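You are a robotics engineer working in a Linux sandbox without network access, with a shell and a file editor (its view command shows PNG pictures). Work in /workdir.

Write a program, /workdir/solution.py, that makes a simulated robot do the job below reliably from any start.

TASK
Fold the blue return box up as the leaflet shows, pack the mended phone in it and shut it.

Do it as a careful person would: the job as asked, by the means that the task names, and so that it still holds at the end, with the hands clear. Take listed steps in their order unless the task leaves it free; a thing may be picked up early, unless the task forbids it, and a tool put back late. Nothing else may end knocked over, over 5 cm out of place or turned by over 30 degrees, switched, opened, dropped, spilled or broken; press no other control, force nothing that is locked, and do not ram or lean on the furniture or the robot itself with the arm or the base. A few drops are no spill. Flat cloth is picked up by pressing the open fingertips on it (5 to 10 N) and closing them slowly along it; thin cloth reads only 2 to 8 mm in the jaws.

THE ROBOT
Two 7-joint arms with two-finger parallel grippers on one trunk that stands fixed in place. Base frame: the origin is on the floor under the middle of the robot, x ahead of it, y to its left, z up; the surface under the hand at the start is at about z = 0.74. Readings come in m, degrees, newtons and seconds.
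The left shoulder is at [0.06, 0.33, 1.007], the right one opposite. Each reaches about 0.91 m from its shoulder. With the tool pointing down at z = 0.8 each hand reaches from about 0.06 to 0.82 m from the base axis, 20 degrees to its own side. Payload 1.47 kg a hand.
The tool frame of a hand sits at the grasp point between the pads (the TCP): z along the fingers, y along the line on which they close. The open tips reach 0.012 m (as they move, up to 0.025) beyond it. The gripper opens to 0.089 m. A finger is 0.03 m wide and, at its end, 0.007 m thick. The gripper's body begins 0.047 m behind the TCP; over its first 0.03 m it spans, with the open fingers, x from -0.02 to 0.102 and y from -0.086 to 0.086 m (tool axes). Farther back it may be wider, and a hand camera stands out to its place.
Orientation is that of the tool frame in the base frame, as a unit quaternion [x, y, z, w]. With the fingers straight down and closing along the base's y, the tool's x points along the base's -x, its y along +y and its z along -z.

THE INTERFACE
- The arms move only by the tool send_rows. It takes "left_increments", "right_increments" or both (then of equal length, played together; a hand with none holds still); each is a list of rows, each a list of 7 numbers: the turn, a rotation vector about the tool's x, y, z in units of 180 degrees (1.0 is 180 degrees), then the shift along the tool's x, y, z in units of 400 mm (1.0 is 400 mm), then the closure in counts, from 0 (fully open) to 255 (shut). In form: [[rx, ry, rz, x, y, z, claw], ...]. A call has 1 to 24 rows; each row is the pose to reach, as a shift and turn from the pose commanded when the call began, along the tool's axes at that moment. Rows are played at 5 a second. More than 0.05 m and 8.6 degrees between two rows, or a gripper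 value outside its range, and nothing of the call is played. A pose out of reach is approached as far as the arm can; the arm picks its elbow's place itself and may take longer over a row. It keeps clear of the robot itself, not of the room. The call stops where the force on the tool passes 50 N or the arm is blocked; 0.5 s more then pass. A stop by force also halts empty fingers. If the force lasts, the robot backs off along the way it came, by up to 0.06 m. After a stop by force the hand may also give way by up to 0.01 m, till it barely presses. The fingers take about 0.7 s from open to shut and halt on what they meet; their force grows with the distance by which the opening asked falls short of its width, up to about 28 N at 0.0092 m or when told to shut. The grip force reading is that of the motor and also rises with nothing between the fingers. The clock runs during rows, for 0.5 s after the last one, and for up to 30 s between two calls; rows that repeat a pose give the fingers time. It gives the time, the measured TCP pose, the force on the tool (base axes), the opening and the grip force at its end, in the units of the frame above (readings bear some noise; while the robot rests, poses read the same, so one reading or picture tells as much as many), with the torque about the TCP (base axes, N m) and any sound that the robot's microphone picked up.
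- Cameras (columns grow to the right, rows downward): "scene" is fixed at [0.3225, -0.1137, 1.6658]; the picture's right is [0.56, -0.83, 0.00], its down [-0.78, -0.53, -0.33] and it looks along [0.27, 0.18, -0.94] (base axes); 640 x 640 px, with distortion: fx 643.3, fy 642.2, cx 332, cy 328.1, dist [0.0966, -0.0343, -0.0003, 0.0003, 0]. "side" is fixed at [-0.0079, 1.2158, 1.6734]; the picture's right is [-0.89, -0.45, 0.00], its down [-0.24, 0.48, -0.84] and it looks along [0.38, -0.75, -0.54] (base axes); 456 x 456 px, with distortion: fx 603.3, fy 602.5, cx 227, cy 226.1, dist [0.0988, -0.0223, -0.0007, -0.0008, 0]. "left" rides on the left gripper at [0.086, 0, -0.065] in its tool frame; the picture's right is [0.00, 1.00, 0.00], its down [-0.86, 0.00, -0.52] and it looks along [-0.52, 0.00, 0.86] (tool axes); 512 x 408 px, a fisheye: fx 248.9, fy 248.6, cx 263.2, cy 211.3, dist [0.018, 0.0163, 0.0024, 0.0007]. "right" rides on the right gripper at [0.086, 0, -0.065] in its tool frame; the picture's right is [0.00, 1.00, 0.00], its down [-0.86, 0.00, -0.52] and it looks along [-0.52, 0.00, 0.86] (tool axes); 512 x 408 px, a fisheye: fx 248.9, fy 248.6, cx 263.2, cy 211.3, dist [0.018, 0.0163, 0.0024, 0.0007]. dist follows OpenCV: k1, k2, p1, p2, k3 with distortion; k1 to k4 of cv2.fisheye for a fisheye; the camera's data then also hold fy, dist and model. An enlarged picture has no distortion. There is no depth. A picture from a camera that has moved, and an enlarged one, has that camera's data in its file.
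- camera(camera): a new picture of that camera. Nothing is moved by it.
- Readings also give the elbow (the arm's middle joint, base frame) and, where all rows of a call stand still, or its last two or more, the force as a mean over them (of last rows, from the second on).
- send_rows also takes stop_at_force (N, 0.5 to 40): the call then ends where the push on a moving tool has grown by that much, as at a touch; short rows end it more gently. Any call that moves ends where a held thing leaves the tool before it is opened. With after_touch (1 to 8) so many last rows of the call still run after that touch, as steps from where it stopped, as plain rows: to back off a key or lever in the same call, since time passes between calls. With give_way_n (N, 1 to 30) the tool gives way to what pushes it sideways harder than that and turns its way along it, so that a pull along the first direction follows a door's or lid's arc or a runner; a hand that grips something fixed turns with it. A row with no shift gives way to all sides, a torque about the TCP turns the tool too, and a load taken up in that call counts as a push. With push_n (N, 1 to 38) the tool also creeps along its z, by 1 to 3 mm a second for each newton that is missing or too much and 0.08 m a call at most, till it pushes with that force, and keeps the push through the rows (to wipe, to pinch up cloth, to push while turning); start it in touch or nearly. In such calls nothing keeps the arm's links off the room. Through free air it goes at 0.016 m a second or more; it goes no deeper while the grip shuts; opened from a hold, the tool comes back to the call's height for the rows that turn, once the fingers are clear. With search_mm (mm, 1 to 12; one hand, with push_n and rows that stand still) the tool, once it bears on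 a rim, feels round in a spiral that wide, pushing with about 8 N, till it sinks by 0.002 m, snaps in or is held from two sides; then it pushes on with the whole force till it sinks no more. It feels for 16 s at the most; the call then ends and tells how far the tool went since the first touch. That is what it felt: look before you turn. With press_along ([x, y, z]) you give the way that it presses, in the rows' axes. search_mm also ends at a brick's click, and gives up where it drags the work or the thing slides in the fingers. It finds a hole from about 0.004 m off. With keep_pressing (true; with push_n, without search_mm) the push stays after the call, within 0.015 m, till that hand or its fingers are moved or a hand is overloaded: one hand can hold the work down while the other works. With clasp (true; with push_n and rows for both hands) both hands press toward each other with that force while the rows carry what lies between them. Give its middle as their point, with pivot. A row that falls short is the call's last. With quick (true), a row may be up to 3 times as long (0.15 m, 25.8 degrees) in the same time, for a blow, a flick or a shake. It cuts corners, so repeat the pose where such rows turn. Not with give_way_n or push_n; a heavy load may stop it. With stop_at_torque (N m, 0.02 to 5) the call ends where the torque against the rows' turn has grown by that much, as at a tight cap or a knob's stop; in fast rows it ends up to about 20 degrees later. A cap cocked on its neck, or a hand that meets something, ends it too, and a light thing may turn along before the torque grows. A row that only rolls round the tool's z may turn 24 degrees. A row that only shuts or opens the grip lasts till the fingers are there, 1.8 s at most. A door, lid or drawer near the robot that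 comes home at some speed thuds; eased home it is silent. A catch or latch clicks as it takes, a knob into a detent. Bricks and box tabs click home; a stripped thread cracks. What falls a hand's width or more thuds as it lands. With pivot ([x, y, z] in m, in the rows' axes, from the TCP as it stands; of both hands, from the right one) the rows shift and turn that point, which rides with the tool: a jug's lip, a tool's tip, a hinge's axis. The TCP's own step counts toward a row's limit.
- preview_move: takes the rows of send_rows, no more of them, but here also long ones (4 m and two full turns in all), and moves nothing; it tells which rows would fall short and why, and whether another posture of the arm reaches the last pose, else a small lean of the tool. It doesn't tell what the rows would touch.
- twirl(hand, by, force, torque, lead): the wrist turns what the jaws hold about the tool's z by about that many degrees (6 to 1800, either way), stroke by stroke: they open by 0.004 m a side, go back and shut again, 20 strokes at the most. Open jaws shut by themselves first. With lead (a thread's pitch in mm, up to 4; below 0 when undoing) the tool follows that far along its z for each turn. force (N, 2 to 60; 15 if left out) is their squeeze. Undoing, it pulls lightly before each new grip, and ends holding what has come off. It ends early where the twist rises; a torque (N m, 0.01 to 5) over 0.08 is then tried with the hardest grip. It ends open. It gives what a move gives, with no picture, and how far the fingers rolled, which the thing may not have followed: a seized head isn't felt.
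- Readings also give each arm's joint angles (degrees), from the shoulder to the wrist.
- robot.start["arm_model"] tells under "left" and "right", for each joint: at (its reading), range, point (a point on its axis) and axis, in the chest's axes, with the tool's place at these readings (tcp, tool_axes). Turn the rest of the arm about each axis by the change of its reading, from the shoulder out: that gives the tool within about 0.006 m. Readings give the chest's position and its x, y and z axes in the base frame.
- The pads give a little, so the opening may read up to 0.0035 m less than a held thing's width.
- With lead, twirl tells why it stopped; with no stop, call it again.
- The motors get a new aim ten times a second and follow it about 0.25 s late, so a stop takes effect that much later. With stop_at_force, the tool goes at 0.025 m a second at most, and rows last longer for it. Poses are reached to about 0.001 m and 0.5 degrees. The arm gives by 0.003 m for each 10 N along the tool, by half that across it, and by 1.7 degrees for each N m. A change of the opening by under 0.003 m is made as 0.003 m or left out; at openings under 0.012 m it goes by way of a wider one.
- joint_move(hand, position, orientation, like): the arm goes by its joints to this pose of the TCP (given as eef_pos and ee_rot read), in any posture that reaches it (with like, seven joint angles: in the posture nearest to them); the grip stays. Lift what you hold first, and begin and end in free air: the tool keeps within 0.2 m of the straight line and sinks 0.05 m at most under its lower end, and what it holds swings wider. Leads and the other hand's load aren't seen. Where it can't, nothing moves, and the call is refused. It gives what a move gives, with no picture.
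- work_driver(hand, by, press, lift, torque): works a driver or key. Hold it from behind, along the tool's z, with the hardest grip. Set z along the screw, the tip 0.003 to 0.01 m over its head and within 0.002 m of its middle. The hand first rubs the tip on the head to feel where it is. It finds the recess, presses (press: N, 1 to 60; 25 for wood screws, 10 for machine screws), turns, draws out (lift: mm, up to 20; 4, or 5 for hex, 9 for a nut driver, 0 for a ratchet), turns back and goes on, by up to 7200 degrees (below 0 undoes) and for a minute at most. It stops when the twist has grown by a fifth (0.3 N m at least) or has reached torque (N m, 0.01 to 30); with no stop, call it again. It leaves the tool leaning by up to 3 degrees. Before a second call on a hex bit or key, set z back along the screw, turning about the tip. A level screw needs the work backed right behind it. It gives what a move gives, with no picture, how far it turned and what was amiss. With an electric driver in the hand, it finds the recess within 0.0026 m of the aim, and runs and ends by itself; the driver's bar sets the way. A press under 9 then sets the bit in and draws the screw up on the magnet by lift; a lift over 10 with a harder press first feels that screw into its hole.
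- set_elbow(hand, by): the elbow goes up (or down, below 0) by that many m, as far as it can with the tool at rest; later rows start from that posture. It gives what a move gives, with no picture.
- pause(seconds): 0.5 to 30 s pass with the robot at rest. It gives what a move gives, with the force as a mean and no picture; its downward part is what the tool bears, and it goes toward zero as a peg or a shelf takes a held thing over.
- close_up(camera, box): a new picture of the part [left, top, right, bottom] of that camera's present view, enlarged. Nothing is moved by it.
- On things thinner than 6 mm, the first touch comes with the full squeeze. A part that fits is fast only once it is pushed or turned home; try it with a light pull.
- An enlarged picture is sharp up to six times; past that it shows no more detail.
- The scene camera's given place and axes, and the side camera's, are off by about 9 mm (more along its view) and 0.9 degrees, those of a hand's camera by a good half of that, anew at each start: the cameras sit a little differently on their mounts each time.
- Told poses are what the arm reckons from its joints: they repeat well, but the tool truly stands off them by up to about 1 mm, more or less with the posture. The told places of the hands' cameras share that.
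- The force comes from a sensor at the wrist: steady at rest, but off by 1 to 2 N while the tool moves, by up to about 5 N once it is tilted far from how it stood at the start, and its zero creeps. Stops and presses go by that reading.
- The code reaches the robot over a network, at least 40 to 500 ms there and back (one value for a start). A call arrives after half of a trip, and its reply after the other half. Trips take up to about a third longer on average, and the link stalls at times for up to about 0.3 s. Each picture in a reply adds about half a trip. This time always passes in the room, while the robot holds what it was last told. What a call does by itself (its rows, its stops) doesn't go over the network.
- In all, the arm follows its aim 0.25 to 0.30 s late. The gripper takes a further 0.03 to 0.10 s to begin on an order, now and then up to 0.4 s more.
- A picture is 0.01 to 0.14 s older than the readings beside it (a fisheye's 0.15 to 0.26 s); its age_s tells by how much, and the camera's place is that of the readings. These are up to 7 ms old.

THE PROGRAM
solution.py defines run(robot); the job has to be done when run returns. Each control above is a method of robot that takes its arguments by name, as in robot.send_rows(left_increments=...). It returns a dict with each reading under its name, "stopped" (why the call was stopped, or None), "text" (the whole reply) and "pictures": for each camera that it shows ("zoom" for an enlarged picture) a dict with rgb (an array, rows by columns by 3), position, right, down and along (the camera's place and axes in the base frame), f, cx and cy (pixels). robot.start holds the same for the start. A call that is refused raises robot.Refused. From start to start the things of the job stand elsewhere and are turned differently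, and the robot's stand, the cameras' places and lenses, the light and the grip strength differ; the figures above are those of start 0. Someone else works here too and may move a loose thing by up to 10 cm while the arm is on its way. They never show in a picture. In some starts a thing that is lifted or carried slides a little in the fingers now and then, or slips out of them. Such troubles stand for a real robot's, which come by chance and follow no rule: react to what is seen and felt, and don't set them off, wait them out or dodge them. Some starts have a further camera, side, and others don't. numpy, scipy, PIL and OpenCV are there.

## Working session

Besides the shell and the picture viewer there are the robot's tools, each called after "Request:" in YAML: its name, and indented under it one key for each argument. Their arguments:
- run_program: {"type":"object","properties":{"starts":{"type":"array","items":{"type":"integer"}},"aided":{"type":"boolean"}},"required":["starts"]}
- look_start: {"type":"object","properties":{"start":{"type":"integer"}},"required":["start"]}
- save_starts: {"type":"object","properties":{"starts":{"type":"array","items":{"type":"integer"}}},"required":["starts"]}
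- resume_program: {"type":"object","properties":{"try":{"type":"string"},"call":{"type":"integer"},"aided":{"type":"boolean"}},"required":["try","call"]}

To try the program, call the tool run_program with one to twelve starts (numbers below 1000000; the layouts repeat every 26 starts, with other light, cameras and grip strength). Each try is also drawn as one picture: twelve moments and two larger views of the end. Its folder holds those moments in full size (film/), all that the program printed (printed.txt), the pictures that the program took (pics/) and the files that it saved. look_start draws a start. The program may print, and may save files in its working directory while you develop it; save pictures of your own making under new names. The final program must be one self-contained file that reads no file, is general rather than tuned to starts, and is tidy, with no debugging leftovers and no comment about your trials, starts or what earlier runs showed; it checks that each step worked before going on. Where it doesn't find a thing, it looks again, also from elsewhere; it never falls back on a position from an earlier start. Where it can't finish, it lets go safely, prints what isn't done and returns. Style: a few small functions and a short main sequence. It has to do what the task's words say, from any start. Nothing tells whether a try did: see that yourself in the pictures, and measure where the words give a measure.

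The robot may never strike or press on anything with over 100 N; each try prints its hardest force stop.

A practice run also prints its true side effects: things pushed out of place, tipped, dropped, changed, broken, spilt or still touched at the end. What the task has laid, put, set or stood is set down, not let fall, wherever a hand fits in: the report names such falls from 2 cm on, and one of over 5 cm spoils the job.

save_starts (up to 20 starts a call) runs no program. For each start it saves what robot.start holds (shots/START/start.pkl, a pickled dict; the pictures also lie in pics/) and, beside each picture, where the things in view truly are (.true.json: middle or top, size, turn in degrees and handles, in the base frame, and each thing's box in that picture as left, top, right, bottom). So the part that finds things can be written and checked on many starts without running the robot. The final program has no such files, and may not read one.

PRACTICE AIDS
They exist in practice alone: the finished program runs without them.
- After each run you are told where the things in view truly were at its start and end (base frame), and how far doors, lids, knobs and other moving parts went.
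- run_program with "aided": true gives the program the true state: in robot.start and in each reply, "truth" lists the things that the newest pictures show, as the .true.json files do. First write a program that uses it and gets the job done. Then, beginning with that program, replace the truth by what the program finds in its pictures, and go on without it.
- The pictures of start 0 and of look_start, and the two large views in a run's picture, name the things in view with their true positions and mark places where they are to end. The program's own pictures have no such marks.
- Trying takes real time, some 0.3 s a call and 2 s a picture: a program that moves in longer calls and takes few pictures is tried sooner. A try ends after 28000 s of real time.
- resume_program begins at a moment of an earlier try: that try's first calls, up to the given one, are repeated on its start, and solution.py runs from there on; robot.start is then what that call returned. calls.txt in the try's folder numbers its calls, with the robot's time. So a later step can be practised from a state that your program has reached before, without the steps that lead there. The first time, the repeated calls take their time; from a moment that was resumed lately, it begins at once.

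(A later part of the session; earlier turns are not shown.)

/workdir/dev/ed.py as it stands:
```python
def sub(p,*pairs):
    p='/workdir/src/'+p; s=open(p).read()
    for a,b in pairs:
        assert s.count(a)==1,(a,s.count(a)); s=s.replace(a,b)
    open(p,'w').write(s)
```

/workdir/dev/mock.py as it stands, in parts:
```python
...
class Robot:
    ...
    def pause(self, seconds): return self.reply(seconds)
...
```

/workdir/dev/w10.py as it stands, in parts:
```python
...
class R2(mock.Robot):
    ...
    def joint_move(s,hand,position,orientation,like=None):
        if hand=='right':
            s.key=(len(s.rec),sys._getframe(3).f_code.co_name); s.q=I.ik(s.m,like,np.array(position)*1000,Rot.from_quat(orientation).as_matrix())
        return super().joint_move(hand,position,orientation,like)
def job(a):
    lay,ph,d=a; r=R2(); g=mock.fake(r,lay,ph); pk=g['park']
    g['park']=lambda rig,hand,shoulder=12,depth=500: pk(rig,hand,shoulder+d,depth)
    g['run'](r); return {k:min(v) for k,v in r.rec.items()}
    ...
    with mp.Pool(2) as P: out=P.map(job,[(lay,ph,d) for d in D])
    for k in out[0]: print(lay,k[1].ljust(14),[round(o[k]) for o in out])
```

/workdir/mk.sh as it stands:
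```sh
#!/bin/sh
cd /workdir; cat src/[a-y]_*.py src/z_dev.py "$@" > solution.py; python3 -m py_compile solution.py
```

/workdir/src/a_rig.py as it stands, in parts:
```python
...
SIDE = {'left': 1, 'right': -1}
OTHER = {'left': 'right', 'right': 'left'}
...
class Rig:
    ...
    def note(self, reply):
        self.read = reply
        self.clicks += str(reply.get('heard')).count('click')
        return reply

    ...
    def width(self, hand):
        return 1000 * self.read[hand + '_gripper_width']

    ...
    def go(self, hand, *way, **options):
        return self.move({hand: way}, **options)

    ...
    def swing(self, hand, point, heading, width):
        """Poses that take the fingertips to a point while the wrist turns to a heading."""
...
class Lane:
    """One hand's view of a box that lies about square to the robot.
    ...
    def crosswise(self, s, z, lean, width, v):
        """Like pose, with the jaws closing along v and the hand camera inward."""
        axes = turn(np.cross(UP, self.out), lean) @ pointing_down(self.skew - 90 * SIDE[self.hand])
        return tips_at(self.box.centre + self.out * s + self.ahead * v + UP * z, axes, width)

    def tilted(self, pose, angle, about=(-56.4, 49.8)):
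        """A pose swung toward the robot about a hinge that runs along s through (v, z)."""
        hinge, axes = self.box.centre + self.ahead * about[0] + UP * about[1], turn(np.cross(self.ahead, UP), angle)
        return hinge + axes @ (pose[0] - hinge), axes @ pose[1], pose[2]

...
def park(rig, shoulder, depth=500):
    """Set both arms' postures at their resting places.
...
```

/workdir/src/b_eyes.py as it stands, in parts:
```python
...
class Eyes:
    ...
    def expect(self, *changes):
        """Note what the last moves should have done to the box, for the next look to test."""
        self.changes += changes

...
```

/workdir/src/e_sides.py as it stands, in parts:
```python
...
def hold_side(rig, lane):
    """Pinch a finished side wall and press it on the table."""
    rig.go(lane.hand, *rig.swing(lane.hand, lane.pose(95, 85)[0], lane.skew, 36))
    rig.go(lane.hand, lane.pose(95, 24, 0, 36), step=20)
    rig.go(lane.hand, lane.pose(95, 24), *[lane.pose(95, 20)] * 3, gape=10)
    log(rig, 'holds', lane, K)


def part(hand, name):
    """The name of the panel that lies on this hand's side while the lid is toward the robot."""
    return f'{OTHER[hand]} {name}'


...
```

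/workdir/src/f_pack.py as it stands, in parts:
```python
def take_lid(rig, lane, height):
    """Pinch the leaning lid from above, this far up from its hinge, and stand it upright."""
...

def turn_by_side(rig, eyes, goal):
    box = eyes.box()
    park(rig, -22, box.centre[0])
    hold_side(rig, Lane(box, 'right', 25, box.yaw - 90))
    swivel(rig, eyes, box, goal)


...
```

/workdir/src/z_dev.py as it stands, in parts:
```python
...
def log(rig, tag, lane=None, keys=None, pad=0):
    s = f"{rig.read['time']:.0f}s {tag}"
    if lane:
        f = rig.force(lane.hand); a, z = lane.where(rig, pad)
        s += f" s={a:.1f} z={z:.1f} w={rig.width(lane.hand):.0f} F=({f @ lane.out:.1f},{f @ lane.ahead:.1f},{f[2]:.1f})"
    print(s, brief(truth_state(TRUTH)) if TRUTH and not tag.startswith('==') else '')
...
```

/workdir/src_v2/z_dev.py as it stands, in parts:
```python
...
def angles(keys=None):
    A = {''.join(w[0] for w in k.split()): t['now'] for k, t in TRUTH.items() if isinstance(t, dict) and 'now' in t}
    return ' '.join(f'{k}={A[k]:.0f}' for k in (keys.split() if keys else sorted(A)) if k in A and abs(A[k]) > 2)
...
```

```bash
cd /workdir; grep -h "tucked\|s press \|s shut " runs/084_*/log.txt | sed 's/ [lr][fb]e=[0-9]*//g; s/ [lr][oi]w=[0-9]*//g; s/ [lr]wt=[0-9]*//g' | head -9; grep -h "flap s=\|lid held\|s wing" runs/084_start3[02]/log.txt | sed 's/ [lr][fb]e=[0-9]*//g; s/ [lr][oi]w=[0-9]*//g; s/ [lr]wt=[0-9]*//g'; grep -h "s astride s=[56]\|s half" runs/084_*/log.txt | sed 's/\[.*\]//; s/ [lr][fb]e=-*[0-9]*//g; s/ [fb]w=[0-9]*//g; s/ l=-[0-9]*//' | paste - - | cut -c1-200
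```

```text
812s tucked s=47.7 z=57.0 w=37 F=(3.7,0.3,1.5) [532,7,0] fw=90 bw=92 l=70 tf=104 llw=88 rlw=88
817s press s=19.3 z=48.1 w=50 F=(0.9,1.0,2.7) [531,3,0] fw=89 bw=91 l=91 tf=88 llw=89 rlw=89
834s shut s=18.6 z=70.1 w=50 F=(0.7,0.3,-0.6) [531,3,0] fw=89 bw=91 l=91 tf=88 llw=89 rlw=89
801s tucked s=47.8 z=56.6 w=37 F=(2.5,0.3,2.0) [547,13,-1] fw=90 bw=91 l=71 tf=101 llw=88 rlw=88
806s press s=18.9 z=48.1 w=50 F=(0.7,0.2,3.1) [547,9,-1] fw=89 bw=91 l=91 tf=88 llw=89 rlw=89
824s shut s=19.0 z=70.5 w=50 F=(-0.1,0.2,-0.4) [547,9,-1] fw=89 bw=91 l=91 tf=88 llw=89 rlw=89
996s tucked s=48.2 z=56.7 w=37 F=(2.8,0.7,2.2) [504,3,-1] fw=90 bw=92 l=70 tf=102 llw=88 rlw=90
1002s press s=19.6 z=47.4 w=51 F=(0.0,0.2,5.2) [503,0,0] fw=89 bw=91 l=91 tf=88 llw=89 rlw=90
1020s shut s=19.6 z=69.3 w=50 F=(0.2,0.7,0.3) [504,0,0] fw=89 bw=91 l=91 tf=88 llw=89 rlw=90
729s lid held 4.0 s=35.5 z=151.6 w=4 F=(0.1,0.9,2.5) [522,62,89] fw=89 bw=90 l=-7 tf=6
737s wing s=75.3 z=114.4 w=0 F=(19.3,-1.5,-0.5) [528,47,86] fw=89 bw=91 l=-9 tf=7 rlw=107
779s lid held 3.2 s=34.5 z=151.6 w=3 F=(-0.8,-0.8,2.8) [532,65,92] fw=89 bw=91 l=-4 rlw=90
787s wing s=63.5 z=114.1 w=0 F=(1.7,1.4,1.0) [532,67,92] fw=90 bw=91 l=-4 llw=147 rlw=90
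836s lid held 3.2 s=35.4 z=171.7 w=3 F=(2.3,-9.3,3.0) [546,59,88] fw=90 bw=91 l=-8 tf=7 llw=84 rlw=90
840s flap s=36.0 z=102.0 w=3 F=(-0.6,-2.6,4.6) [540,62,90] fw=90 bw=88 l=-65 tf=104 llw=84 rlw=90
561s lid held 3.8 s=35.0 z=152.7 w=4 F=(-0.4,0.1,3.9) [523,65,90] fw=89 bw=90 l=-8 tf=7
568s wing s=61.6 z=114.6 w=0 F=(0.1,2.4,0.7) [514,66,90] fw=89 bw=91 l=-5 tf=4 rlw=153
604s lid held 3.2 s=34.6 z=150.2 w=3 F=(-0.4,1.0,1.9) [530,69,93] fw=89 bw=91 l=-3 rlw=92
611s wing s=61.9 z=115.5 w=0 F=(3.3,0.4,0.1) [531,71,93] fw=89 bw=91 l=-4 llw=146 rlw=92
654s lid held 3.2 s=34.7 z=172.0 w=3 F=(2.7,-8.5,3.6) [544,66,90] fw=90 bw=91 l=-8 tf=8 llw=86 rlw=92
657s flap s=35.2 z=102.6 w=3 F=(0.9,-1.1,5.0) [537,68,91] fw=90 bw=87 l=-64 tf=104 llw=86 rlw=92
417s astride s=64.8 z=39.8 w=59 F=(0.4,0.8,3.4)  low=76 lwt=75 liw=43	419s half s=60.1 z=21.7 w=44 F=(0.5,-0.0,0.9)  low=88 lwt=92 liw=39
538s astride s=63.6 z=40.5 w=58 F=(0.1,0.7,3.2)  low=90 lwt=90 liw=90 row=81 rwt=89 riw=23	542s half s=60.0 z=22.5 w=44 F=(-0.1,0.4,1.9)  low=90 lwt=90 liw=90 row=88 rwt=98 riw=31
414s astride s=64.6 z=37.8 w=58 F=(-0.1,0.5,2.8)  low=81 lwt=82 liw=37	417s half s=60.0 z=22.1 w=44 F=(2.2,0.7,2.6)  low=90 lwt=95 liw=32
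531s astride s=63.3 z=42.2 w=58 F=(-0.0,0.3,3.8)  low=90 lwt=83 liw=97 row=75 rwt=81 riw=34	534s half s=59.4 z=22.2 w=44 F=(-0.3,0.1,1.3)  low=90 lwt=83 liw=97 row=87 rwt=90 riw=43
548s astride s=64.4 z=40.6 w=58 F=(0.6,0.5,2.0)  low=90 lwt=92 liw=16	551s half s=59.6 z=23.5 w=44 F=(-0.4,0.5,2.9)  low=90 lwt=98 liw=29
683s astride s=63.3 z=40.7 w=57 F=(0.1,0.6,0.9)  low=90 lwt=84 liw=96 row=90 rwt=94 riw=15	685s half s=60.0 z=23.7 w=44 F=(-0.4,0.4,2.4)  low=90 lwt=84 liw=96 row=90 rwt=100 riw=29
416s astride s=64.5 z=39.6 w=58 F=(-0.1,-0.4,3.8)  low=79 lwt=80 liw=36	418s half s=59.5 z=22.3 w=44 F=(0.0,-0.3,1.9)  low=88 lwt=98 liw=35
524s astride s=64.3 z=42.2 w=58 F=(-0.4,0.9,3.0)  low=90 lwt=89 liw=92 row=78 rwt=89 riw=22	528s half s=59.8 z=21.9 w=44 F=(-0.9,0.3,1.6)  low=90 lwt=89 liw=92 row=88 rwt=99 riw=32
398s astride s=64.6 z=38.4 w=58 F=(0.6,0.2,1.3)  low=84 lwt=84 liw=34	400s half s=60.4 z=22.6 w=44 F=(0.6,-0.2,1.6)  low=86 lwt=88 liw=44
519s astride s=64.8 z=42.6 w=56 F=(-0.1,0.6,3.5)  low=90 lwt=89 liw=92 row=71 rwt=80 riw=35	521s half s=60.7 z=22.1 w=44 F=(-0.2,0.3,1.0)  low=90 lwt=89 liw=92 row=88 rwt=96 riw=33
```

```bash
cd /workdir; cat src_v2/*.py | sed -n '/^def take_lid/,/^def pack_phone/p'; grep -h "lid held\|s wing\|flap s=" runs/079_start22/log.txt runs/079_start5/log.txt | cut -c1-120
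```

```text
def take_lid(rig, lane, height):
    """Pinch the leaning lid from above, this far up from its hinge, and stand it upright."""
    tilt = -lane.box.angles['lid']

    def pose(s, d, width, tilt):
        upright = lane.crosswise(s, 49.8 + d, 20, width, -56.4)
        point, axes, _ = lane.tilted(upright, tilt)
        return tips_at(point + axes[:, 2] * reach(width), lane.tilted(upright, tilt / 3)[1], width)

    rig.go(lane.hand, *rig.swing(lane.hand, lane.pose(110, 240, v=-100)[0], lane.skew - 90 * SIDE[lane.hand], 70))
    rig.go(lane.hand, pose(60, 180, 70, tilt), pose(35, height, 70, tilt), step=25)
    log(rig, 'astride', lane, K)
    rig.go(lane.hand, pose(35, height, 20, tilt / 2), pose(35, height, 0, 0), gape=10, step=8)
    log(rig, f'lid held {rig.width(lane.hand):.1f}', lane, K)


def drop_lid(rig, hand):
    rig.go(hand, rig.shifted(hand, 0, 50), gape=10)
    rig.go(hand, rig.shifted(hand, -75 * rig.aim[hand][1][:, 2]), step=25)


def fold_wing(rig, lane):
    def pose(s, inward, d=64):
        return lane.pose(87 + s, 49.8 + d, 45, v=inward - 56.4)

    hand = lane.hand
    rig.go(hand, *rig.swing(hand, lane.pose(200, 190, v=-80)[0], lane.skew, 0))
    rig.go(hand, pose(75, -35, 80), pose(26, -32), step=25)
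    path = ((26, -5), (24, 10), (17, 24), (6, 33), (-8, 35), (-18, 35), (-25, 34))
    rig.go(hand, *[pose(*p) for p in path], step=10)
    log(rig, 'wing', lane, K)
    rig.note(rig.robot.pause(seconds=10))
    rig.go(hand, *[pose(*p) for p in path[:2:-1]], pose(30, 33), pose(80, 33, 90), step=12)
    log(rig, 'off', lane, K)


def bend_flap(rig, lane):
    """Lay the lid back by its flap, which bends the flap forward."""
    take_lid(rig, lane, 122)
    held = rig.aim[lane.hand]

    def pose(lid, flap):
        return lane.tilted(lane.tilted(held, -flap, (-56.4, 159.4)), lid)

    for a, b in ((0, 0.3), (0.3, 0.6), (0.6, 1)):
        rig.go(lane.hand, *[pose(68 * k, 105 * max(1.3 * k - 0.3, 0)) for k in np.linspace(a, b, 5)[1:]], step=12)
        log(rig, 'flap', lane, K); log(rig, '  holder', Lane(lane.box, OTHER[lane.hand]), 'x')
    rig.note(rig.robot.pause(seconds=6))
    rig.go(lane.hand, pose(60, 88), pose(52, 72), pose(43, 55), step=12)
    drop_lid(rig, lane.hand)
    log(rig, 'flap free', lane, K)


def lift_lid(rig, box):
    """Bring the lid up past upright while the other hand pinches the front wall."""
    left, right = Lane(box, 'left'), Lane(box, 'right', -35)
    rig.move({'right': [right.pose(57, 100, 0, 40), right.pose(57, 20, 0, 40)],
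              'left': [left.pose(220, 170, 45), left.pose(175, 95, 55)]}, step=25)
    rig.go('right', right.pose(56.4, 20, 0, 0), right.pose(56.4, 17, 0, 0), gape=10)
    log(rig, 'front pinched', right, K)
    for part in ((32, 40, 50, 60), (70, 80, 90), (100, 110, 118)):
        rig.go('left', *[behind(left, 60, 90, a, np.interp(a, [40, 90], [55, 40]), 49.6) for a in part], step=15)
        log(rig, 'lid', left, K)
    rig.note(rig.robot.pause(seconds=4))
    rig.go('left', behind(left, 60, 90, 90, 40, 49.6), left.pose(110, 120, 40), left.pose(90, 36, 40), step=20)
    rig.go('right', right.pose(56.4, 20, 0, 30))
    rig.go('right', right.pose(56.4, 75, 0, 30), right.pose(120, 200, 0, 50))
    log(rig, 'lid up', left, K)


def tuck_pose(lane, lid, flap, radius=27, width=36):
    """The pose with the outer fingertip on the flap and the inner one on the lid, for these angles (the lid's over level)."""
    slope = lid - flap
    s = 109.6 * cos(lid) + radius * cos(slope) - 1.5 * sin(slope)
    z = 109.6 * sin(lid) + radius * sin(slope) + 1.5 * cos(slope)
    depth = 1.5 + s * sin(lid) - z * cos(lid)
    lean = max(np.degrees(np.arcsin(min(depth / width, 1))) - lid, 0) if lid < 60 else 0
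    return lane.pose(s - 59, z + 49.8, lean, width, 1)
def tuck_flap(rig, box):
    """Lower the lid with its flap curled in behind the front wall, and press it shut."""
    left, right = Lane(box, 'left'), Lane(box, 'right', -35)
    rig.go('left', left.pose(63, 36, 40), step=10)
    rig.go('right', right.pose(20, 230, 0, 36), tuck_pose(right, 88, 30), step=25)
    for part in (((80, 55), (70, 75), (62, 88)), ((55, 98), (48, 106), (42, 112)), ((36, 116), (30, 118), (25, 118)), ((21, 116), (18, 112))):
        rig.go('right', *[tuck_pose(right, *angles) for angles in part], step=8)
        log(rig, f'tuck {part[-1]}', right, K, 1)
    s, z = right.where(rig, -1)
    rig.go('right', right.pose(s, z - 2, 0, 50, -1), gape=4, swing=5)
    rig.go('right', right.pose(s + 3, 68, 0, 50, -1), *[right.pose(s + 3, 46, 0, 50, -1)] * 3, step=4)
    log(rig, 'press', right, K, -1)
    rig.note(rig.robot.pause(seconds=15))
    rig.go('right', right.pose(s + 3, 70, 0, 50, -1), step=5)
    rig.rise(['right'], 80)
    rig.go('left', left.pose(120, 60, 40), left.pose(170, 150, 0))
    log(rig, 'shut', right, K, -1)


def fold_lid_parts(rig, eyes):
    """Bend the lid's wings and its flap, and leave the lid leaning back."""
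    for hand in SIDE:
        park(rig, 'right', -7, eyes.box().centre[0])
        box = eyes.box()
        take_lid(rig, Lane(box, OTHER[hand]), 100)
        fold_wing(rig, Lane(box, hand))
        drop_lid(rig, OTHER[hand])
    box = eyes.box()
    hold_side(rig, Lane(box, 'right', 25))
    bend_flap(rig, Lane(box, 'left'))
    rig.go('left', *rig.swing('left', Lane(box, 'left').pose(230, 200)[0], 0, 0))


def pack_phone(rig, eyes, depth):
503s lid held 2.7 s=35.0 z=143.3 w=3 F=(-0.0,0.6,-0.8) [508,65,90,t0] l=-20
511s wing s=62.0 z=121.2 w=0 F=(1.3,1.3,-0.2) [507,64,90,t0] l=-19 rlw=140
544s lid held 2.7 s=35.1 z=143.1 w=3 F=(-0.9,0.2,-0.5) [509,65,90,t1] l=-19 rlw=84
552s wing s=63.1 z=121.4 w=0 F=(1.1,1.3,0.1) [509,66,89,t0] l=-20 llw=147 rlw=84
587s lid held 2.7 s=34.5 z=163.4 w=3 F=(-0.9,0.4,-0.6) [511,67,89,t0] l=-19 llw=87 rlw=84
588s flap s=34.3 z=154.5 w=3 F=(-1.7,0.8,3.9) [510,67,89,t0] l=-29 tf=27 llw=87 rlw=84
590s flap s=34.5 z=136.1 w=3 F=(-0.1,-2.6,7.2) [510,67,89,t0] l=-44 tf=60 llw=87 rlw=84
592s flap s=35.3 z=101.1 w=3 F=(1.3,-2.6,4.1) [512,67,88,t0] l=-65 tf=104 llw=87 rlw=84
449s lid held 3.0 s=35.2 z=141.6 w=3 F=(-0.5,-0.2,-0.2) [429,71,90,t0] l=-22
458s wing s=62.3 z=122.4 w=0 F=(2.1,1.0,0.3) [428,71,90,t0] l=-22 rlw=144
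489s lid held 2.7 s=34.6 z=142.7 w=3 F=(0.7,0.0,0.5) [427,72,90,t0] l=-22 rlw=87
499s wing s=61.7 z=121.7 w=0 F=(1.5,0.6,0.2) [427,73,90,t1] l=-22 llw=148 rlw=87
531s lid held 3.0 s=33.9 z=162.1 w=3 F=(-0.8,0.8,0.6) [428,73,90,t0] l=-23 llw=88 rlw=87
533s flap s=34.0 z=152.7 w=3 F=(-0.6,1.6,3.0) [426,74,90,t0] l=-32 tf=28 llw=88 rlw=87
534s flap s=34.2 z=134.5 w=3 F=(-0.2,-0.3,5.0) [426,74,90,t0] l=-46 tf=61 llw=88 rlw=87
536s flap s=34.4 z=102.2 w=3 F=(1.8,-1.2,4.2) [427,74,90,t0] l=-64 tf=104 llw=88 rlw=87
```

```bash
cd /workdir; cp src/f_pack.py /tmp/f_pack_upright.py; python3 - <<'E'
s=open('src/f_pack.py').read()
old=s[s.index("def take_lid("):s.index("def turn_by_side(")]
new='''def take_lid(rig, lane, height):
    """Pinch the lid from above as it leans, this far up from its hinge."""
    def pose(s, d, width):
        return lane.tilted(lane.crosswise(s, 49.8 + d, 20, width, -56.4), -lane.box.angles['lid'])

    rig.go(lane.hand, *rig.swing(lane.hand, lane.pose(110, 240, v=-100)[0], lane.skew - 90 * SIDE[lane.hand], 62))
    rig.go(lane.hand, pose(60, 180, 62), pose(35, height, 62), step=25)
    log(rig, 'astride', lane, K)
    rig.go(lane.hand, pose(35, height, 0), gape=10)
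    log(rig, f'lid held {rig.width(lane.hand):.1f}', lane, K)


def fold_wing(rig, eyes, hand):
    """Sweep the lid's wing on this hand's side in well past square, while the other hand holds the lid."""
    box = eyes.box()
    lane = Lane(box, hand)

    def pose(s, inward, d=64):
        return lane.tilted(lane.pose(87 + s, 49.8 + d, 45, v=inward - 56.4), -box.angles['lid'])

    park(rig, -7, box.centre[0])
    take_lid(rig, Lane(box, OTHER[hand]), 100)
    rig.go(hand, *rig.swing(hand, lane.pose(200, 190, v=-100)[0], lane.skew, 0))
    rig.go(hand, pose(75, -35, 80), pose(26, -32), step=25)
    path = ((26, -5), (24, 10), (17, 24), (6, 33), (-8, 35), (-18, 35), (-25, 34))
    rig.go(hand, *[pose(*p) for p in path], step=10)
    log(rig, 'wing', lane, K)
    rig.note(rig.robot.pause(seconds=10))
    rig.go(hand, *[pose(*p) for p in path[:2:-1]], pose(30, 33), pose(70, 33, 85), step=12)
    log(rig, 'off', lane, K)
    eyes.expect({part(hand, 'lid wing'): 86}, {'lid': -21})


def bend_flap(rig, eyes):
    """Lay the lid back by its flap, which bends the flap forward."""
    box = eyes.box()
    lane, tilt = Lane(box, 'left'), -box.angles['lid']
    park(rig, -7, box.centre[0])
    hold_side(rig, Lane(box, 'right', 25))
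    take_lid(rig, lane, 122)
    upright = lane.tilted(rig.aim['left'], -tilt)

    def pose(lid, flap):
        return lane.tilted(lane.tilted(upright, -flap, (-56.4, 159.4)), lid)

    rig.go('left', *[pose(tilt + (68 - tilt) * k, 105 * k) for k in np.linspace(0, 1, 16)[1:]], step=12)
    log(rig, 'flap', lane, K)
    rig.note(rig.robot.pause(seconds=6))
    rig.go('left', pose(60, 88), pose(52, 72), pose(43, 55), step=12)
    eyes.expect({'lid': -37, 'tuck flap': 53})


'''
open('src/f_pack.py','w').write(s.replace(old,new))
s=open('dev/w10.py').read()
s=s.replace("g['park']=lambda rig,hand,shoulder=12,depth=500: pk(rig,hand,shoulder+d,depth)","g['park']=lambda rig,shoulder=12,depth=500: pk(rig,shoulder+d,depth)").replace("sys._getframe(3)","sys._getframe(3)")
s=s.replace("    for k in out[0]: print","    for k in out[0]:\n      if len(sys.argv)<2 or k[1] in sys.argv: print")
open('dev/w10.py','w').write(s)
E
./mk.sh; python3 dev/w10.py fold_wing bend_flap calibrate | grep -v "The box"
```

```text
450 calibrate      [-439, -301, -299, -314, -326]
450 fold_wing      [-276, -285, -299, -311, -322]
450 fold_wing      [-341, -362, -385, -414, -446]
450 bend_flap      [-297, -287, -297, -310, -321]
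560 calibrate      [-316, -303, -296, -306, -319]
560 fold_wing      [-280, -293, -306, -318, -328]
560 fold_wing      [-336, -348, -363, -381, -405]
560 bend_flap      [-289, -291, -305, -317, -327]
660 calibrate      [-296, -290, -284, -278, -302]
660 fold_wing      [-289, -308, -322, -333, -343]
660 fold_wing      [-324, -327, -330, -339, -349]
660 bend_flap      [-292, -306, -318, -329, -339]
```

```bash
cd /workdir; python3 - <<'E'
exec(open('dev/ed.py').read())
sub('f_pack.py',("""    park(rig, -7, box.centre[0])
    take_lid""","""    park(rig, -30, box.centre[0])
    take_lid"""))
E
./mk.sh; python3 dev/w10.py fold_wing turn_by_side | grep -v "The box"
```

```text
450 fold_wing      [-255, -262, -270, -277, -287]
450 fold_wing      [-292, -306, -324, -343, -365]
450 turn_by_side   [-312, -316, -323, -330, -338]
560 fold_wing      [-266, -271, -276, -280, -294]
560 fold_wing      [-305, -314, -325, -337, -350]
560 turn_by_side   [-309, -317, -325, -333, -342]
660 fold_wing      [-294, -377, -284, -292, -310]
660 fold_wing      [-323, -321, -321, -324, -327]
660 turn_by_side   [-310, -320, -330, -339, -349]
```

```bash
cd /workdir && ls && wc -l src/*.py && cat src/a_rig.py
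```

```text
__pycache__
dev
mk.sh
pics
runs
shots
solution.py
src
src_v1
src_v2
src_v3
start0
  246 src/a_rig.py
  106 src/b_blank.py
  250 src/b_eyes.py
   92 src/c_place.py
  149 src/d_fold.py
  110 src/e_sides.py
  124 src/f_pack.py
   57 src/y_main.py
   69 src/z_dev.py
 1203 total
import re
from contextlib import suppress

import cv2
import numpy as np
from scipy.spatial.transform import Rotation

TABLE = 740.0                      # all lengths are in mm, all angles in degrees
UP = np.array([0.0, 0.0, 1.0])
SIDE = {'left': 1, 'right': -1}
OTHER = {'left': 'right', 'right': 'left'}
WIDE = 88.8
MIDDLE = np.array([0.0, 45.0, 0.0])      # of the flat blank, in the box's frame


class Trouble(Exception):
    """A move or a step did not work."""


def sin(a):
    return np.sin(np.radians(a))


def cos(a):
    return np.cos(np.radians(a))


def wrap(a, period=360):
    return (a + period / 2) % period - period / 2


def turn(axis, angle):
    return Rotation.from_rotvec(np.asarray(axis, float) * np.radians(angle)).as_matrix()


def pointing_down(heading):
    """Tool axes with the fingers down and the hand camera toward this heading."""
    return turn(UP, heading) @ np.diag([1.0, -1.0, -1.0])


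def reach(width):
    """How far the fingertips stand beyond the TCP at this opening."""
    return np.interp(width, [0, 10, 20, 40, 60, 75, WIDE], [24.6, 25.1, 25.2, 24.1, 20.9, 16.8, 12.1])


def tips_at(point, axes, width):
    """The pose (TCP, axes, opening) with the middle of the fingertips at this point."""
    return np.asarray(point, float) - axes[:, 2] * reach(width), axes, width


class Rig:
    """The two arms, driven by absolute poses."""

    def __init__(self, robot):
        self.robot, self.aim, self.clicks = robot, {}, 0
        self.note(robot.start)
        for hand in SIDE:
            self.aim[hand] = (*self.pose(hand), self.width(hand) * (self.width(hand) > 2))

    def note(self, reply):
        self.read = reply
        self.clicks += str(reply.get('heard')).count('click')
        return reply

    def pose(self, hand):
        return 1000 * np.array(self.read[hand + '_eef_pos']), Rotation.from_quat(self.read[hand + '_ee_rot']).as_matrix()

    def width(self, hand):
        return 1000 * self.read[hand + '_gripper_width']

    def force(self, hand):
        return np.array(self.read[hand + '_ft_force'])

    def tips(self, hand):
        point, axes = self.pose(hand)
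        return point + axes[:, 2] * reach(self.width(hand))

    def settle(self, hand):
        self.aim[hand] = (*self.pose(hand), self.aim[hand][2])

    def bear(self, hand):
        """Reckon the commanded place of a hand under load from the measured one and the arm's give."""
        self.aim[hand] = (self.pose(hand)[0] - self.force(hand) * [0.6, 0.6, 0.4], *self.aim[hand][1:])

    def steps(self, hand, way, step, swing, gape):
        out, (p0, r0, w0) = [], self.aim[hand]
        for p, r, w in way:
            spin = Rotation.from_matrix(r0.T @ r).as_rotvec()
            n = int(max(np.linalg.norm(p - p0) / step, np.degrees(np.linalg.norm(spin)) / swing, abs(w - w0) / gape)) + 1
            out += [(p0 + (p - p0) * k, r0 @ Rotation.from_rotvec(spin * k).as_matrix(), w0 + (w - w0) * k)
                    for k in np.arange(1, n + 1) / n]
            p0, r0, w0 = p, r, w
        return out

    def rows(self, hand, poses):
        p0, r0, _ = self.aim[hand]
        return [[*(Rotation.from_matrix(r0.T @ r).as_rotvec() / np.pi).tolist(), *(r0.T @ (p - p0) / 400).tolist(),
                 float(np.clip(255 * (1 - w / WIDE), 0, 255))] for p, r, w in poses]

    def move(self, ways, step=35, swing=8, gape=25, along=-UP, laden=False, **options):
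        """Run each hand through its poses; gives the reason if the move ended early, and raises if it ran into something.

        Card that snaps away from the pads is reported as lost; that stops only a laden move."""
        while True:
            runs = {hand: self.steps(hand, way, step, swing, gape) for hand, way in ways.items()}
            count = done = min(max(map(len, runs.values())), 24)
            part = {hand: (run + run[-1:] * count)[:count] for hand, run in runs.items()}
            if 'push_n' in options:
                options['press_along'] = (self.aim[next(iter(ways))][1].T @ along).tolist()
            stop = self.note(self.robot.send_rows(**{h + '_increments': self.rows(h, p) for h, p in part.items()}, **options))['stopped']
            for hand in part:
                self.aim[hand] = part[hand][-1]
            if stop and 'left the tool' in stop and not laden:
                done, stop = int(re.search(r'row (\d+)', stop).group(1)), None
            for hand in part:
                if self.read['stopped']:
                    self.aim[hand] = (*self.pose(hand), part[hand][done - 1][2])
                elif 'push_n' in options:
                    self.aim[hand] = (self.pose(hand)[0], *part[hand][-1][1:])
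            if stop and re.search('blocked|its limit', stop):
                raise Trouble('an arm ran into something')
            if stop or not self.read['stopped'] and all(len(run) <= done for run in runs.values()):
                return stop
            ways = {hand: run[done:] or run[-1:] for hand, run in runs.items()}

    def go(self, hand, *way, **options):
        return self.move({hand: way}, **options)

    def shifted(self, hand, by, width=None):
        point, axes, opening = self.aim[hand]
        return point + by, axes, opening if width is None else width

    def rest(self, hand):
        """Stand still in free air for a steady reading."""
        self.go(hand, *[self.aim[hand]] * 2)
        self.settle(hand)

    def rise(self, hands, by):
        """Lift the hands off whatever they press on."""
        ways = {hand: [self.shifted(hand, UP * by)] for hand in hands}
        for _ in range(2):
            self.move(ways, step=20)
            for hand in hands:
                self.settle(hand)

    def heading(self, hand):
        """Where the hand camera points, counted along the wrist's free range."""
        axes = self.aim[hand][1]
        upright = Rotation.align_vectors([-UP], [axes[:, 2]])[0].apply(axes[:, 0])
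        middle = -20 * SIDE[hand]
        return middle + wrap(np.degrees(np.arctan2(upright[1], upright[0])) - middle)

    def swing(self, hand, point, heading, width):
        """Poses that take the fingertips to a point while the wrist turns to a heading."""
        start, begin = self.aim[hand][0], self.heading(hand)
        goal = tips_at(point, pointing_down(heading), width)[0]
        n = int(abs(heading - begin) / 45) + 1
        return [(start + (goal - start) * k, pointing_down(begin + (heading - begin) * k), width)
                for k in np.arange(1, n + 1) / n]


class Box:
    """The box's frame: the middle of its floor on the table, x along its length, y toward the lid."""

    def __init__(self, x, y, yaw, state=()):
        self.centre, self.yaw, self.axes = np.array([x, y, TABLE]), yaw, turn(UP, yaw)
        self.state, self.angles = state, dict(zip(STATE, state))

    def height(self, point):
        """How far this point of the flat blank is off the table."""
        return CARD.place(self.state, [point])[0, 2] - TABLE

    def at(self, points):
        return self.centre + np.asarray(points, float) @ self.axes.T

    def local(self, points):
        return (np.asarray(points, float) - self.centre) @ self.axes


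class Lane:
    """One hand's view of a box that lies about square to the robot.

    s runs from the box's middle out to the hand's own side, v away from the robot and z up."""

    def __init__(self, box, hand, v=0, skew=None):
        self.box, self.hand, self.v = box, hand, v
        self.skew = wrap(box.yaw, 90) if skew is None else skew
        self.ahead = turn(UP, self.skew)[:, 0]
        self.out = SIDE[hand] * turn(UP, self.skew)[:, 1]

    def pose(self, s, z, lean=0, width=0, pad=0, v=None, pitch=0):
        """Fingertips at (s, z), the tool leaning outward; pad +1 or -1 puts the outer or inner pad there."""
        axes = turn(np.cross(UP, self.ahead), pitch) @ turn(np.cross(UP, self.out), lean) @ pointing_down(self.skew)
        across = -axes[:, 1] * SIDE[self.hand]
        point = self.box.centre + self.out * s + self.ahead * (self.v if v is None else v) + UP * z
        return tips_at(point - across * pad * width / 2, axes, width)

    def crosswise(self, s, z, lean, width, v):
        """Like pose, with the jaws closing along v and the hand camera inward."""
        axes = turn(np.cross(UP, self.out), lean) @ pointing_down(self.skew - 90 * SIDE[self.hand])
        return tips_at(self.box.centre + self.out * s + self.ahead * v + UP * z, axes, width)

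    def tilted(self, pose, angle, about=(-56.4, 49.8)):
        """A pose swung toward the robot about a hinge that runs along s through (v, z)."""
        hinge, axes = self.box.centre + self.ahead * about[0] + UP * about[1], turn(np.cross(self.ahead, UP), angle)
        return hinge + axes @ (pose[0] - hinge), axes @ pose[1], pose[2]

    def where(self, rig, pad=0):
        """(s, z) of the fingertips as measured."""
        point = rig.tips(self.hand) - rig.pose(self.hand)[1][:, 1] * SIDE[self.hand] * pad * rig.width(self.hand) / 2
        return (point - self.box.centre) @ self.out, point[2] - TABLE


def resting_place(hand):
    return np.array([450, 230 * SIDE[hand], TABLE + 230])


def park(rig, shoulder, depth=500):
    """Set both arms' postures at their resting places.

    The right shoulder is turned so that the elbow keeps off the room's wall in the work to come at this depth."""
    shoulder = float(shoulder + 0.13 * (depth - 500))
    for hand, like in (('left', [-26, -18, 36, 127, 11, 68, 5]), ('right', [shoulder, -14, 13.5 - 0.9 * shoulder, 127, 2, 67, 14])):
        point, axes, _ = tips_at(resting_place(hand), pointing_down(0), 0)
        rig.note(rig.robot.joint_move(hand=hand, position=(point / 1000).tolist(), like=like,
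                                      orientation=Rotation.from_matrix(axes).as_quat().tolist()))
        rig.settle(hand)


def withdraw(rig):
    """Let go, back off and bring both hands to their resting places."""
    hands = [hand for hand in SIDE if np.linalg.norm(rig.tips(hand) - resting_place(hand)) > 20]
    for hand in hands:
        with suppress(Trouble):
            gripping = rig.width(hand) > rig.aim[hand][2] + 1.5
            if gripping:
                rig.go(hand, rig.shifted(hand, 0, 62), gape=10)
            if rig.tips(hand)[2] < TABLE + 200:
                rig.go(hand, rig.shifted(hand, -(100 if gripping else 50) * rig.aim[hand][1][:, 2]), step=25)
                rig.settle(hand)
    if hands:
        with suppress(Trouble):
            rig.move({hand: rig.swing(hand, [*rig.tips(hand)[:2], TABLE + 230], rig.heading(hand), rig.aim[hand][2]) for hand in hands})
            rig.move({hand: rig.swing(hand, resting_place(hand), 0, 0) for hand in hands})
    for hand in hands:
        rig.settle(hand)
```

```bash
cd /workdir && cat src/f_pack.py src/y_main.py
```

```text
def take_lid(rig, lane, height):
    """Pinch the lid from above as it leans, this far up from its hinge."""
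    def pose(s, d, width):
        return lane.tilted(lane.crosswise(s, 49.8 + d, 20, width, -56.4), -lane.box.angles['lid'])

    rig.go(lane.hand, *rig.swing(lane.hand, lane.pose(110, 240, v=-100)[0], lane.skew - 90 * SIDE[lane.hand], 62))
    rig.go(lane.hand, pose(60, 180, 62), pose(35, height, 62), step=25)
    log(rig, 'astride', lane, K)
    rig.go(lane.hand, pose(35, height, 0), gape=10)
    log(rig, f'lid held {rig.width(lane.hand):.1f}', lane, K)


def fold_wing(rig, eyes, hand):
    """Sweep the lid's wing on this hand's side in well past square, while the other hand holds the lid."""
    box = eyes.box()
    lane = Lane(box, hand)

    def pose(s, inward, d=64):
        return lane.tilted(lane.pose(87 + s, 49.8 + d, 45, v=inward - 56.4), -box.angles['lid'])

    park(rig, -30, box.centre[0])
    take_lid(rig, Lane(box, OTHER[hand]), 100)
    rig.go(hand, *rig.swing(hand, lane.pose(200, 190, v=-100)[0], lane.skew, 0))
    rig.go(hand, pose(75, -35, 80), pose(26, -32), step=25)
    path = ((26, -5), (24, 10), (17, 24), (6, 33), (-8, 35), (-18, 35), (-25, 34))
    rig.go(hand, *[pose(*p) for p in path], step=10)
    log(rig, 'wing', lane, K)
    rig.note(rig.robot.pause(seconds=10))
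    rig.go(hand, *[pose(*p) for p in path[:2:-1]], pose(30, 33), pose(70, 33, 85), step=12)
    log(rig, 'off', lane, K)
    eyes.expect({part(hand, 'lid wing'): 86}, {'lid': -21})


def bend_flap(rig, eyes):
    """Lay the lid back by its flap, which bends the flap forward."""
    box = eyes.box()
    lane, tilt = Lane(box, 'left'), -box.angles['lid']
    park(rig, -7, box.centre[0])
    hold_side(rig, Lane(box, 'right', 25))
    take_lid(rig, lane, 122)
    upright = lane.tilted(rig.aim['left'], -tilt)

    def pose(lid, flap):
        return lane.tilted(lane.tilted(upright, -flap, (-56.4, 159.4)), lid)

    rig.go('left', *[pose(tilt + (68 - tilt) * k, 105 * k) for k in np.linspace(0, 1, 16)[1:]], step=12)
    log(rig, 'flap', lane, K)
    rig.note(rig.robot.pause(seconds=6))
    rig.go('left', pose(60, 88), pose(52, 72), pose(43, 55), step=12)
    eyes.expect({'lid': -37, 'tuck flap': 53})


def turn_by_side(rig, eyes, goal):
    box = eyes.box()
    park(rig, -22, box.centre[0])
    hold_side(rig, Lane(box, 'right', 25, box.yaw - 90))
    swivel(rig, eyes, box, goal)


def is_packed(phone, box):
    x, y, _ = box.local(phone[0])
    across = phone[1] - box.yaw
    return abs(x) + 59 * abs(cos(across)) + 25 * abs(sin(across)) < 87 and abs(y) + 59 * abs(sin(across)) + 25 * abs(cos(across)) < 50


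def pack_phone(rig, eyes):
    park(rig, 1, eyes.box().centre[0])
    take_phone(rig, eyes)
    box = eyes.box()
    set_phone(rig, [(box.at((0, -150, 0)), box.yaw, 17), (box.at((0, -120, 0)), box.yaw, 70), (box.at((0, 2, 0)), box.yaw, 70)], 3)


def lift_lid(rig, box):
    """Bring the lid up past upright while the other hand pinches the front wall."""
    left, right = Lane(box, 'left'), Lane(box, 'right', -35)
    rig.move({'right': [right.pose(57, 100, 0, 40), right.pose(57, 20, 0, 40)],
              'left': [left.pose(220, 170, 45), left.pose(175, 95, 55)]}, step=25)
    rig.go('right', right.pose(56.4, 20, 0, 0), right.pose(56.4, 17, 0, 0), gape=10)
    log(rig, 'front pinched', right, K)
    rig.go('left', *[behind(left, 60, 90, a, np.interp(a, [40, 90], [55, 40]), 49.6) for a in np.linspace(32, 118, 10)], step=15)
    log(rig, 'lid', left, K)
    rig.note(rig.robot.pause(seconds=4))
    rig.go('left', behind(left, 60, 90, 90, 40, 49.6), left.pose(110, 120, 40), left.pose(90, 36, 40), step=20)
    rig.go('right', right.pose(56.4, 20, 0, 30))
    rig.go('right', right.pose(56.4, 75, 0, 30), right.pose(120, 200, 0, 50))
    log(rig, 'lid up', left, K)


def tuck_pose(lane, lid, flap, radius=27, width=36):
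    """The pose with the outer fingertip on the flap and the inner one on the lid, for these angles (the lid's over level)."""
    slope = lid - flap
    s = 109.6 * cos(lid) + radius * cos(slope) - 1.5 * sin(slope)
    z = 109.6 * sin(lid) + radius * sin(slope) + 1.5 * cos(slope)
    depth = 1.5 + s * sin(lid) - z * cos(lid)
    lean = max(np.degrees(np.arcsin(min(depth / width, 1))) - lid, 0) if lid < 60 else 0
    return lane.pose(s - 59, z + 49.8, lean, width, 1)


def tuck_flap(rig, box):
    """Lower the lid with its flap curled in behind the front wall, and press it shut."""
    left, right = Lane(box, 'left'), Lane(box, 'right', -35)
    rig.go('left', left.pose(63, 36, 40), step=10)
    rig.go('right', right.pose(20, 230, 0, 36), tuck_pose(right, 88, 30), step=25)
    way = (80, 55), (70, 75), (62, 88), (55, 98), (48, 106), (42, 112), (36, 116), (30, 118), (25, 118), (21, 116), (18, 112)
    rig.go('right', *[tuck_pose(right, *angles) for angles in way], step=7)
    log(rig, 'tucked', right, K, 1)
    s, z = right.where(rig, -1)
    rig.go('right', right.pose(s, z - 2, 0, 50, -1), gape=4, swing=5)
    rig.go('right', right.pose(s + 3, 68, 0, 50, -1), *[right.pose(s + 3, 46, 0, 50, -1)] * 3, step=4)
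    log(rig, 'press', right, K, -1)
    rig.note(rig.robot.pause(seconds=15))
    rig.go('right', right.pose(s + 3, 70, 0, 50, -1), step=5)
    log(rig, 'shut', right, K, -1)


def shut_box(rig, eyes):
    box = eyes.box()
    park(rig, 2, box.centre[0])
    lift_lid(rig, box)
    eyes.expect({'lid': 4}, {'tuck flap': 45})
    tuck_flap(rig, eyes.box())
    eyes.expect({'lid': 91, 'tuck flap': 88})


def plan(rig, eyes):
    """The steps of the job in order: what each is for, how to tell that it is done, and how to do it."""
    lay = eyes.lay[0]
    near, far = np.clip(500, lay - 83, lay - 53), np.clip(500, lay - 83, lay + 10)
    endways, lengthways = Box(far, 65, 90), Box(far, 0, 0)

    def folded(name, angle):
        return lambda: eyes.box().angles[name] > angle

    def locked(hand, clicks):
        return lambda: eyes.box().angles[part(hand, 'outer wall')] > 75 and rig.clicks >= clicks

    yield 'moving the phone out of the way', lambda: is_clear(eyes.phone()), clear_phone, near
    yield 'sliding the blank into place', lambda: is_square(eyes.box(), near), square_up, near
    yield 'raising the front wall', folded('front wall', 80), raise_front
    yield 'raising the back wall', folded('back wall', 68), raise_back
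    yield 'turning the box', lambda: is_at(eyes.box(), endways), turn_by_front, endways
    for hand in ('right', 'left'):
        yield 'locking a side wall', locked(hand, rig.clicks + 2), fold_side, hand
    for hand in ('left', 'right'):
        yield 'folding a wing of the lid', folded(part(hand, 'lid wing'), 72), fold_wing, hand
    yield 'bending the flap', folded('tuck flap', 35), bend_flap
    yield 'turning the box back', lambda: is_at(eyes.box(), lengthways), turn_by_side, lengthways
    yield 'packing the phone', lambda: is_packed(eyes.phone(), eyes.box()), pack_phone
    yield 'shutting the box', folded('lid', 86), shut_box


def see_to(rig, eyes, what, done, act, *arguments):
    """Do a step till it is seen to be done, with the hands drawn back after each try."""
    reason = 'it did not hold'
    for tries in range(5):
        try:
            if done():
                log(rig, f'== {what} ({tries})', None, K)
                return
            if tries < 4:
                act(rig, eyes, *arguments)
        except (Trouble, rig.robot.Refused) as trouble:
            log(rig, f'TROUBLE {trouble}', None, K)
            reason = trouble
        withdraw(rig)
    raise Trouble(f'{what} ({reason}) and all that comes after it')


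def run(robot):
    rig = Rig(robot)
    eyes = Eyes(rig)
    try:
        eyes.calibrate()
        for step in plan(rig, eyes):
            see_to(rig, eyes, *step)
        print('The box is folded and shut, with the phone in it.')
    except (Trouble, robot.Refused) as trouble:
        withdraw(rig)
        print('Not done:', trouble)
```

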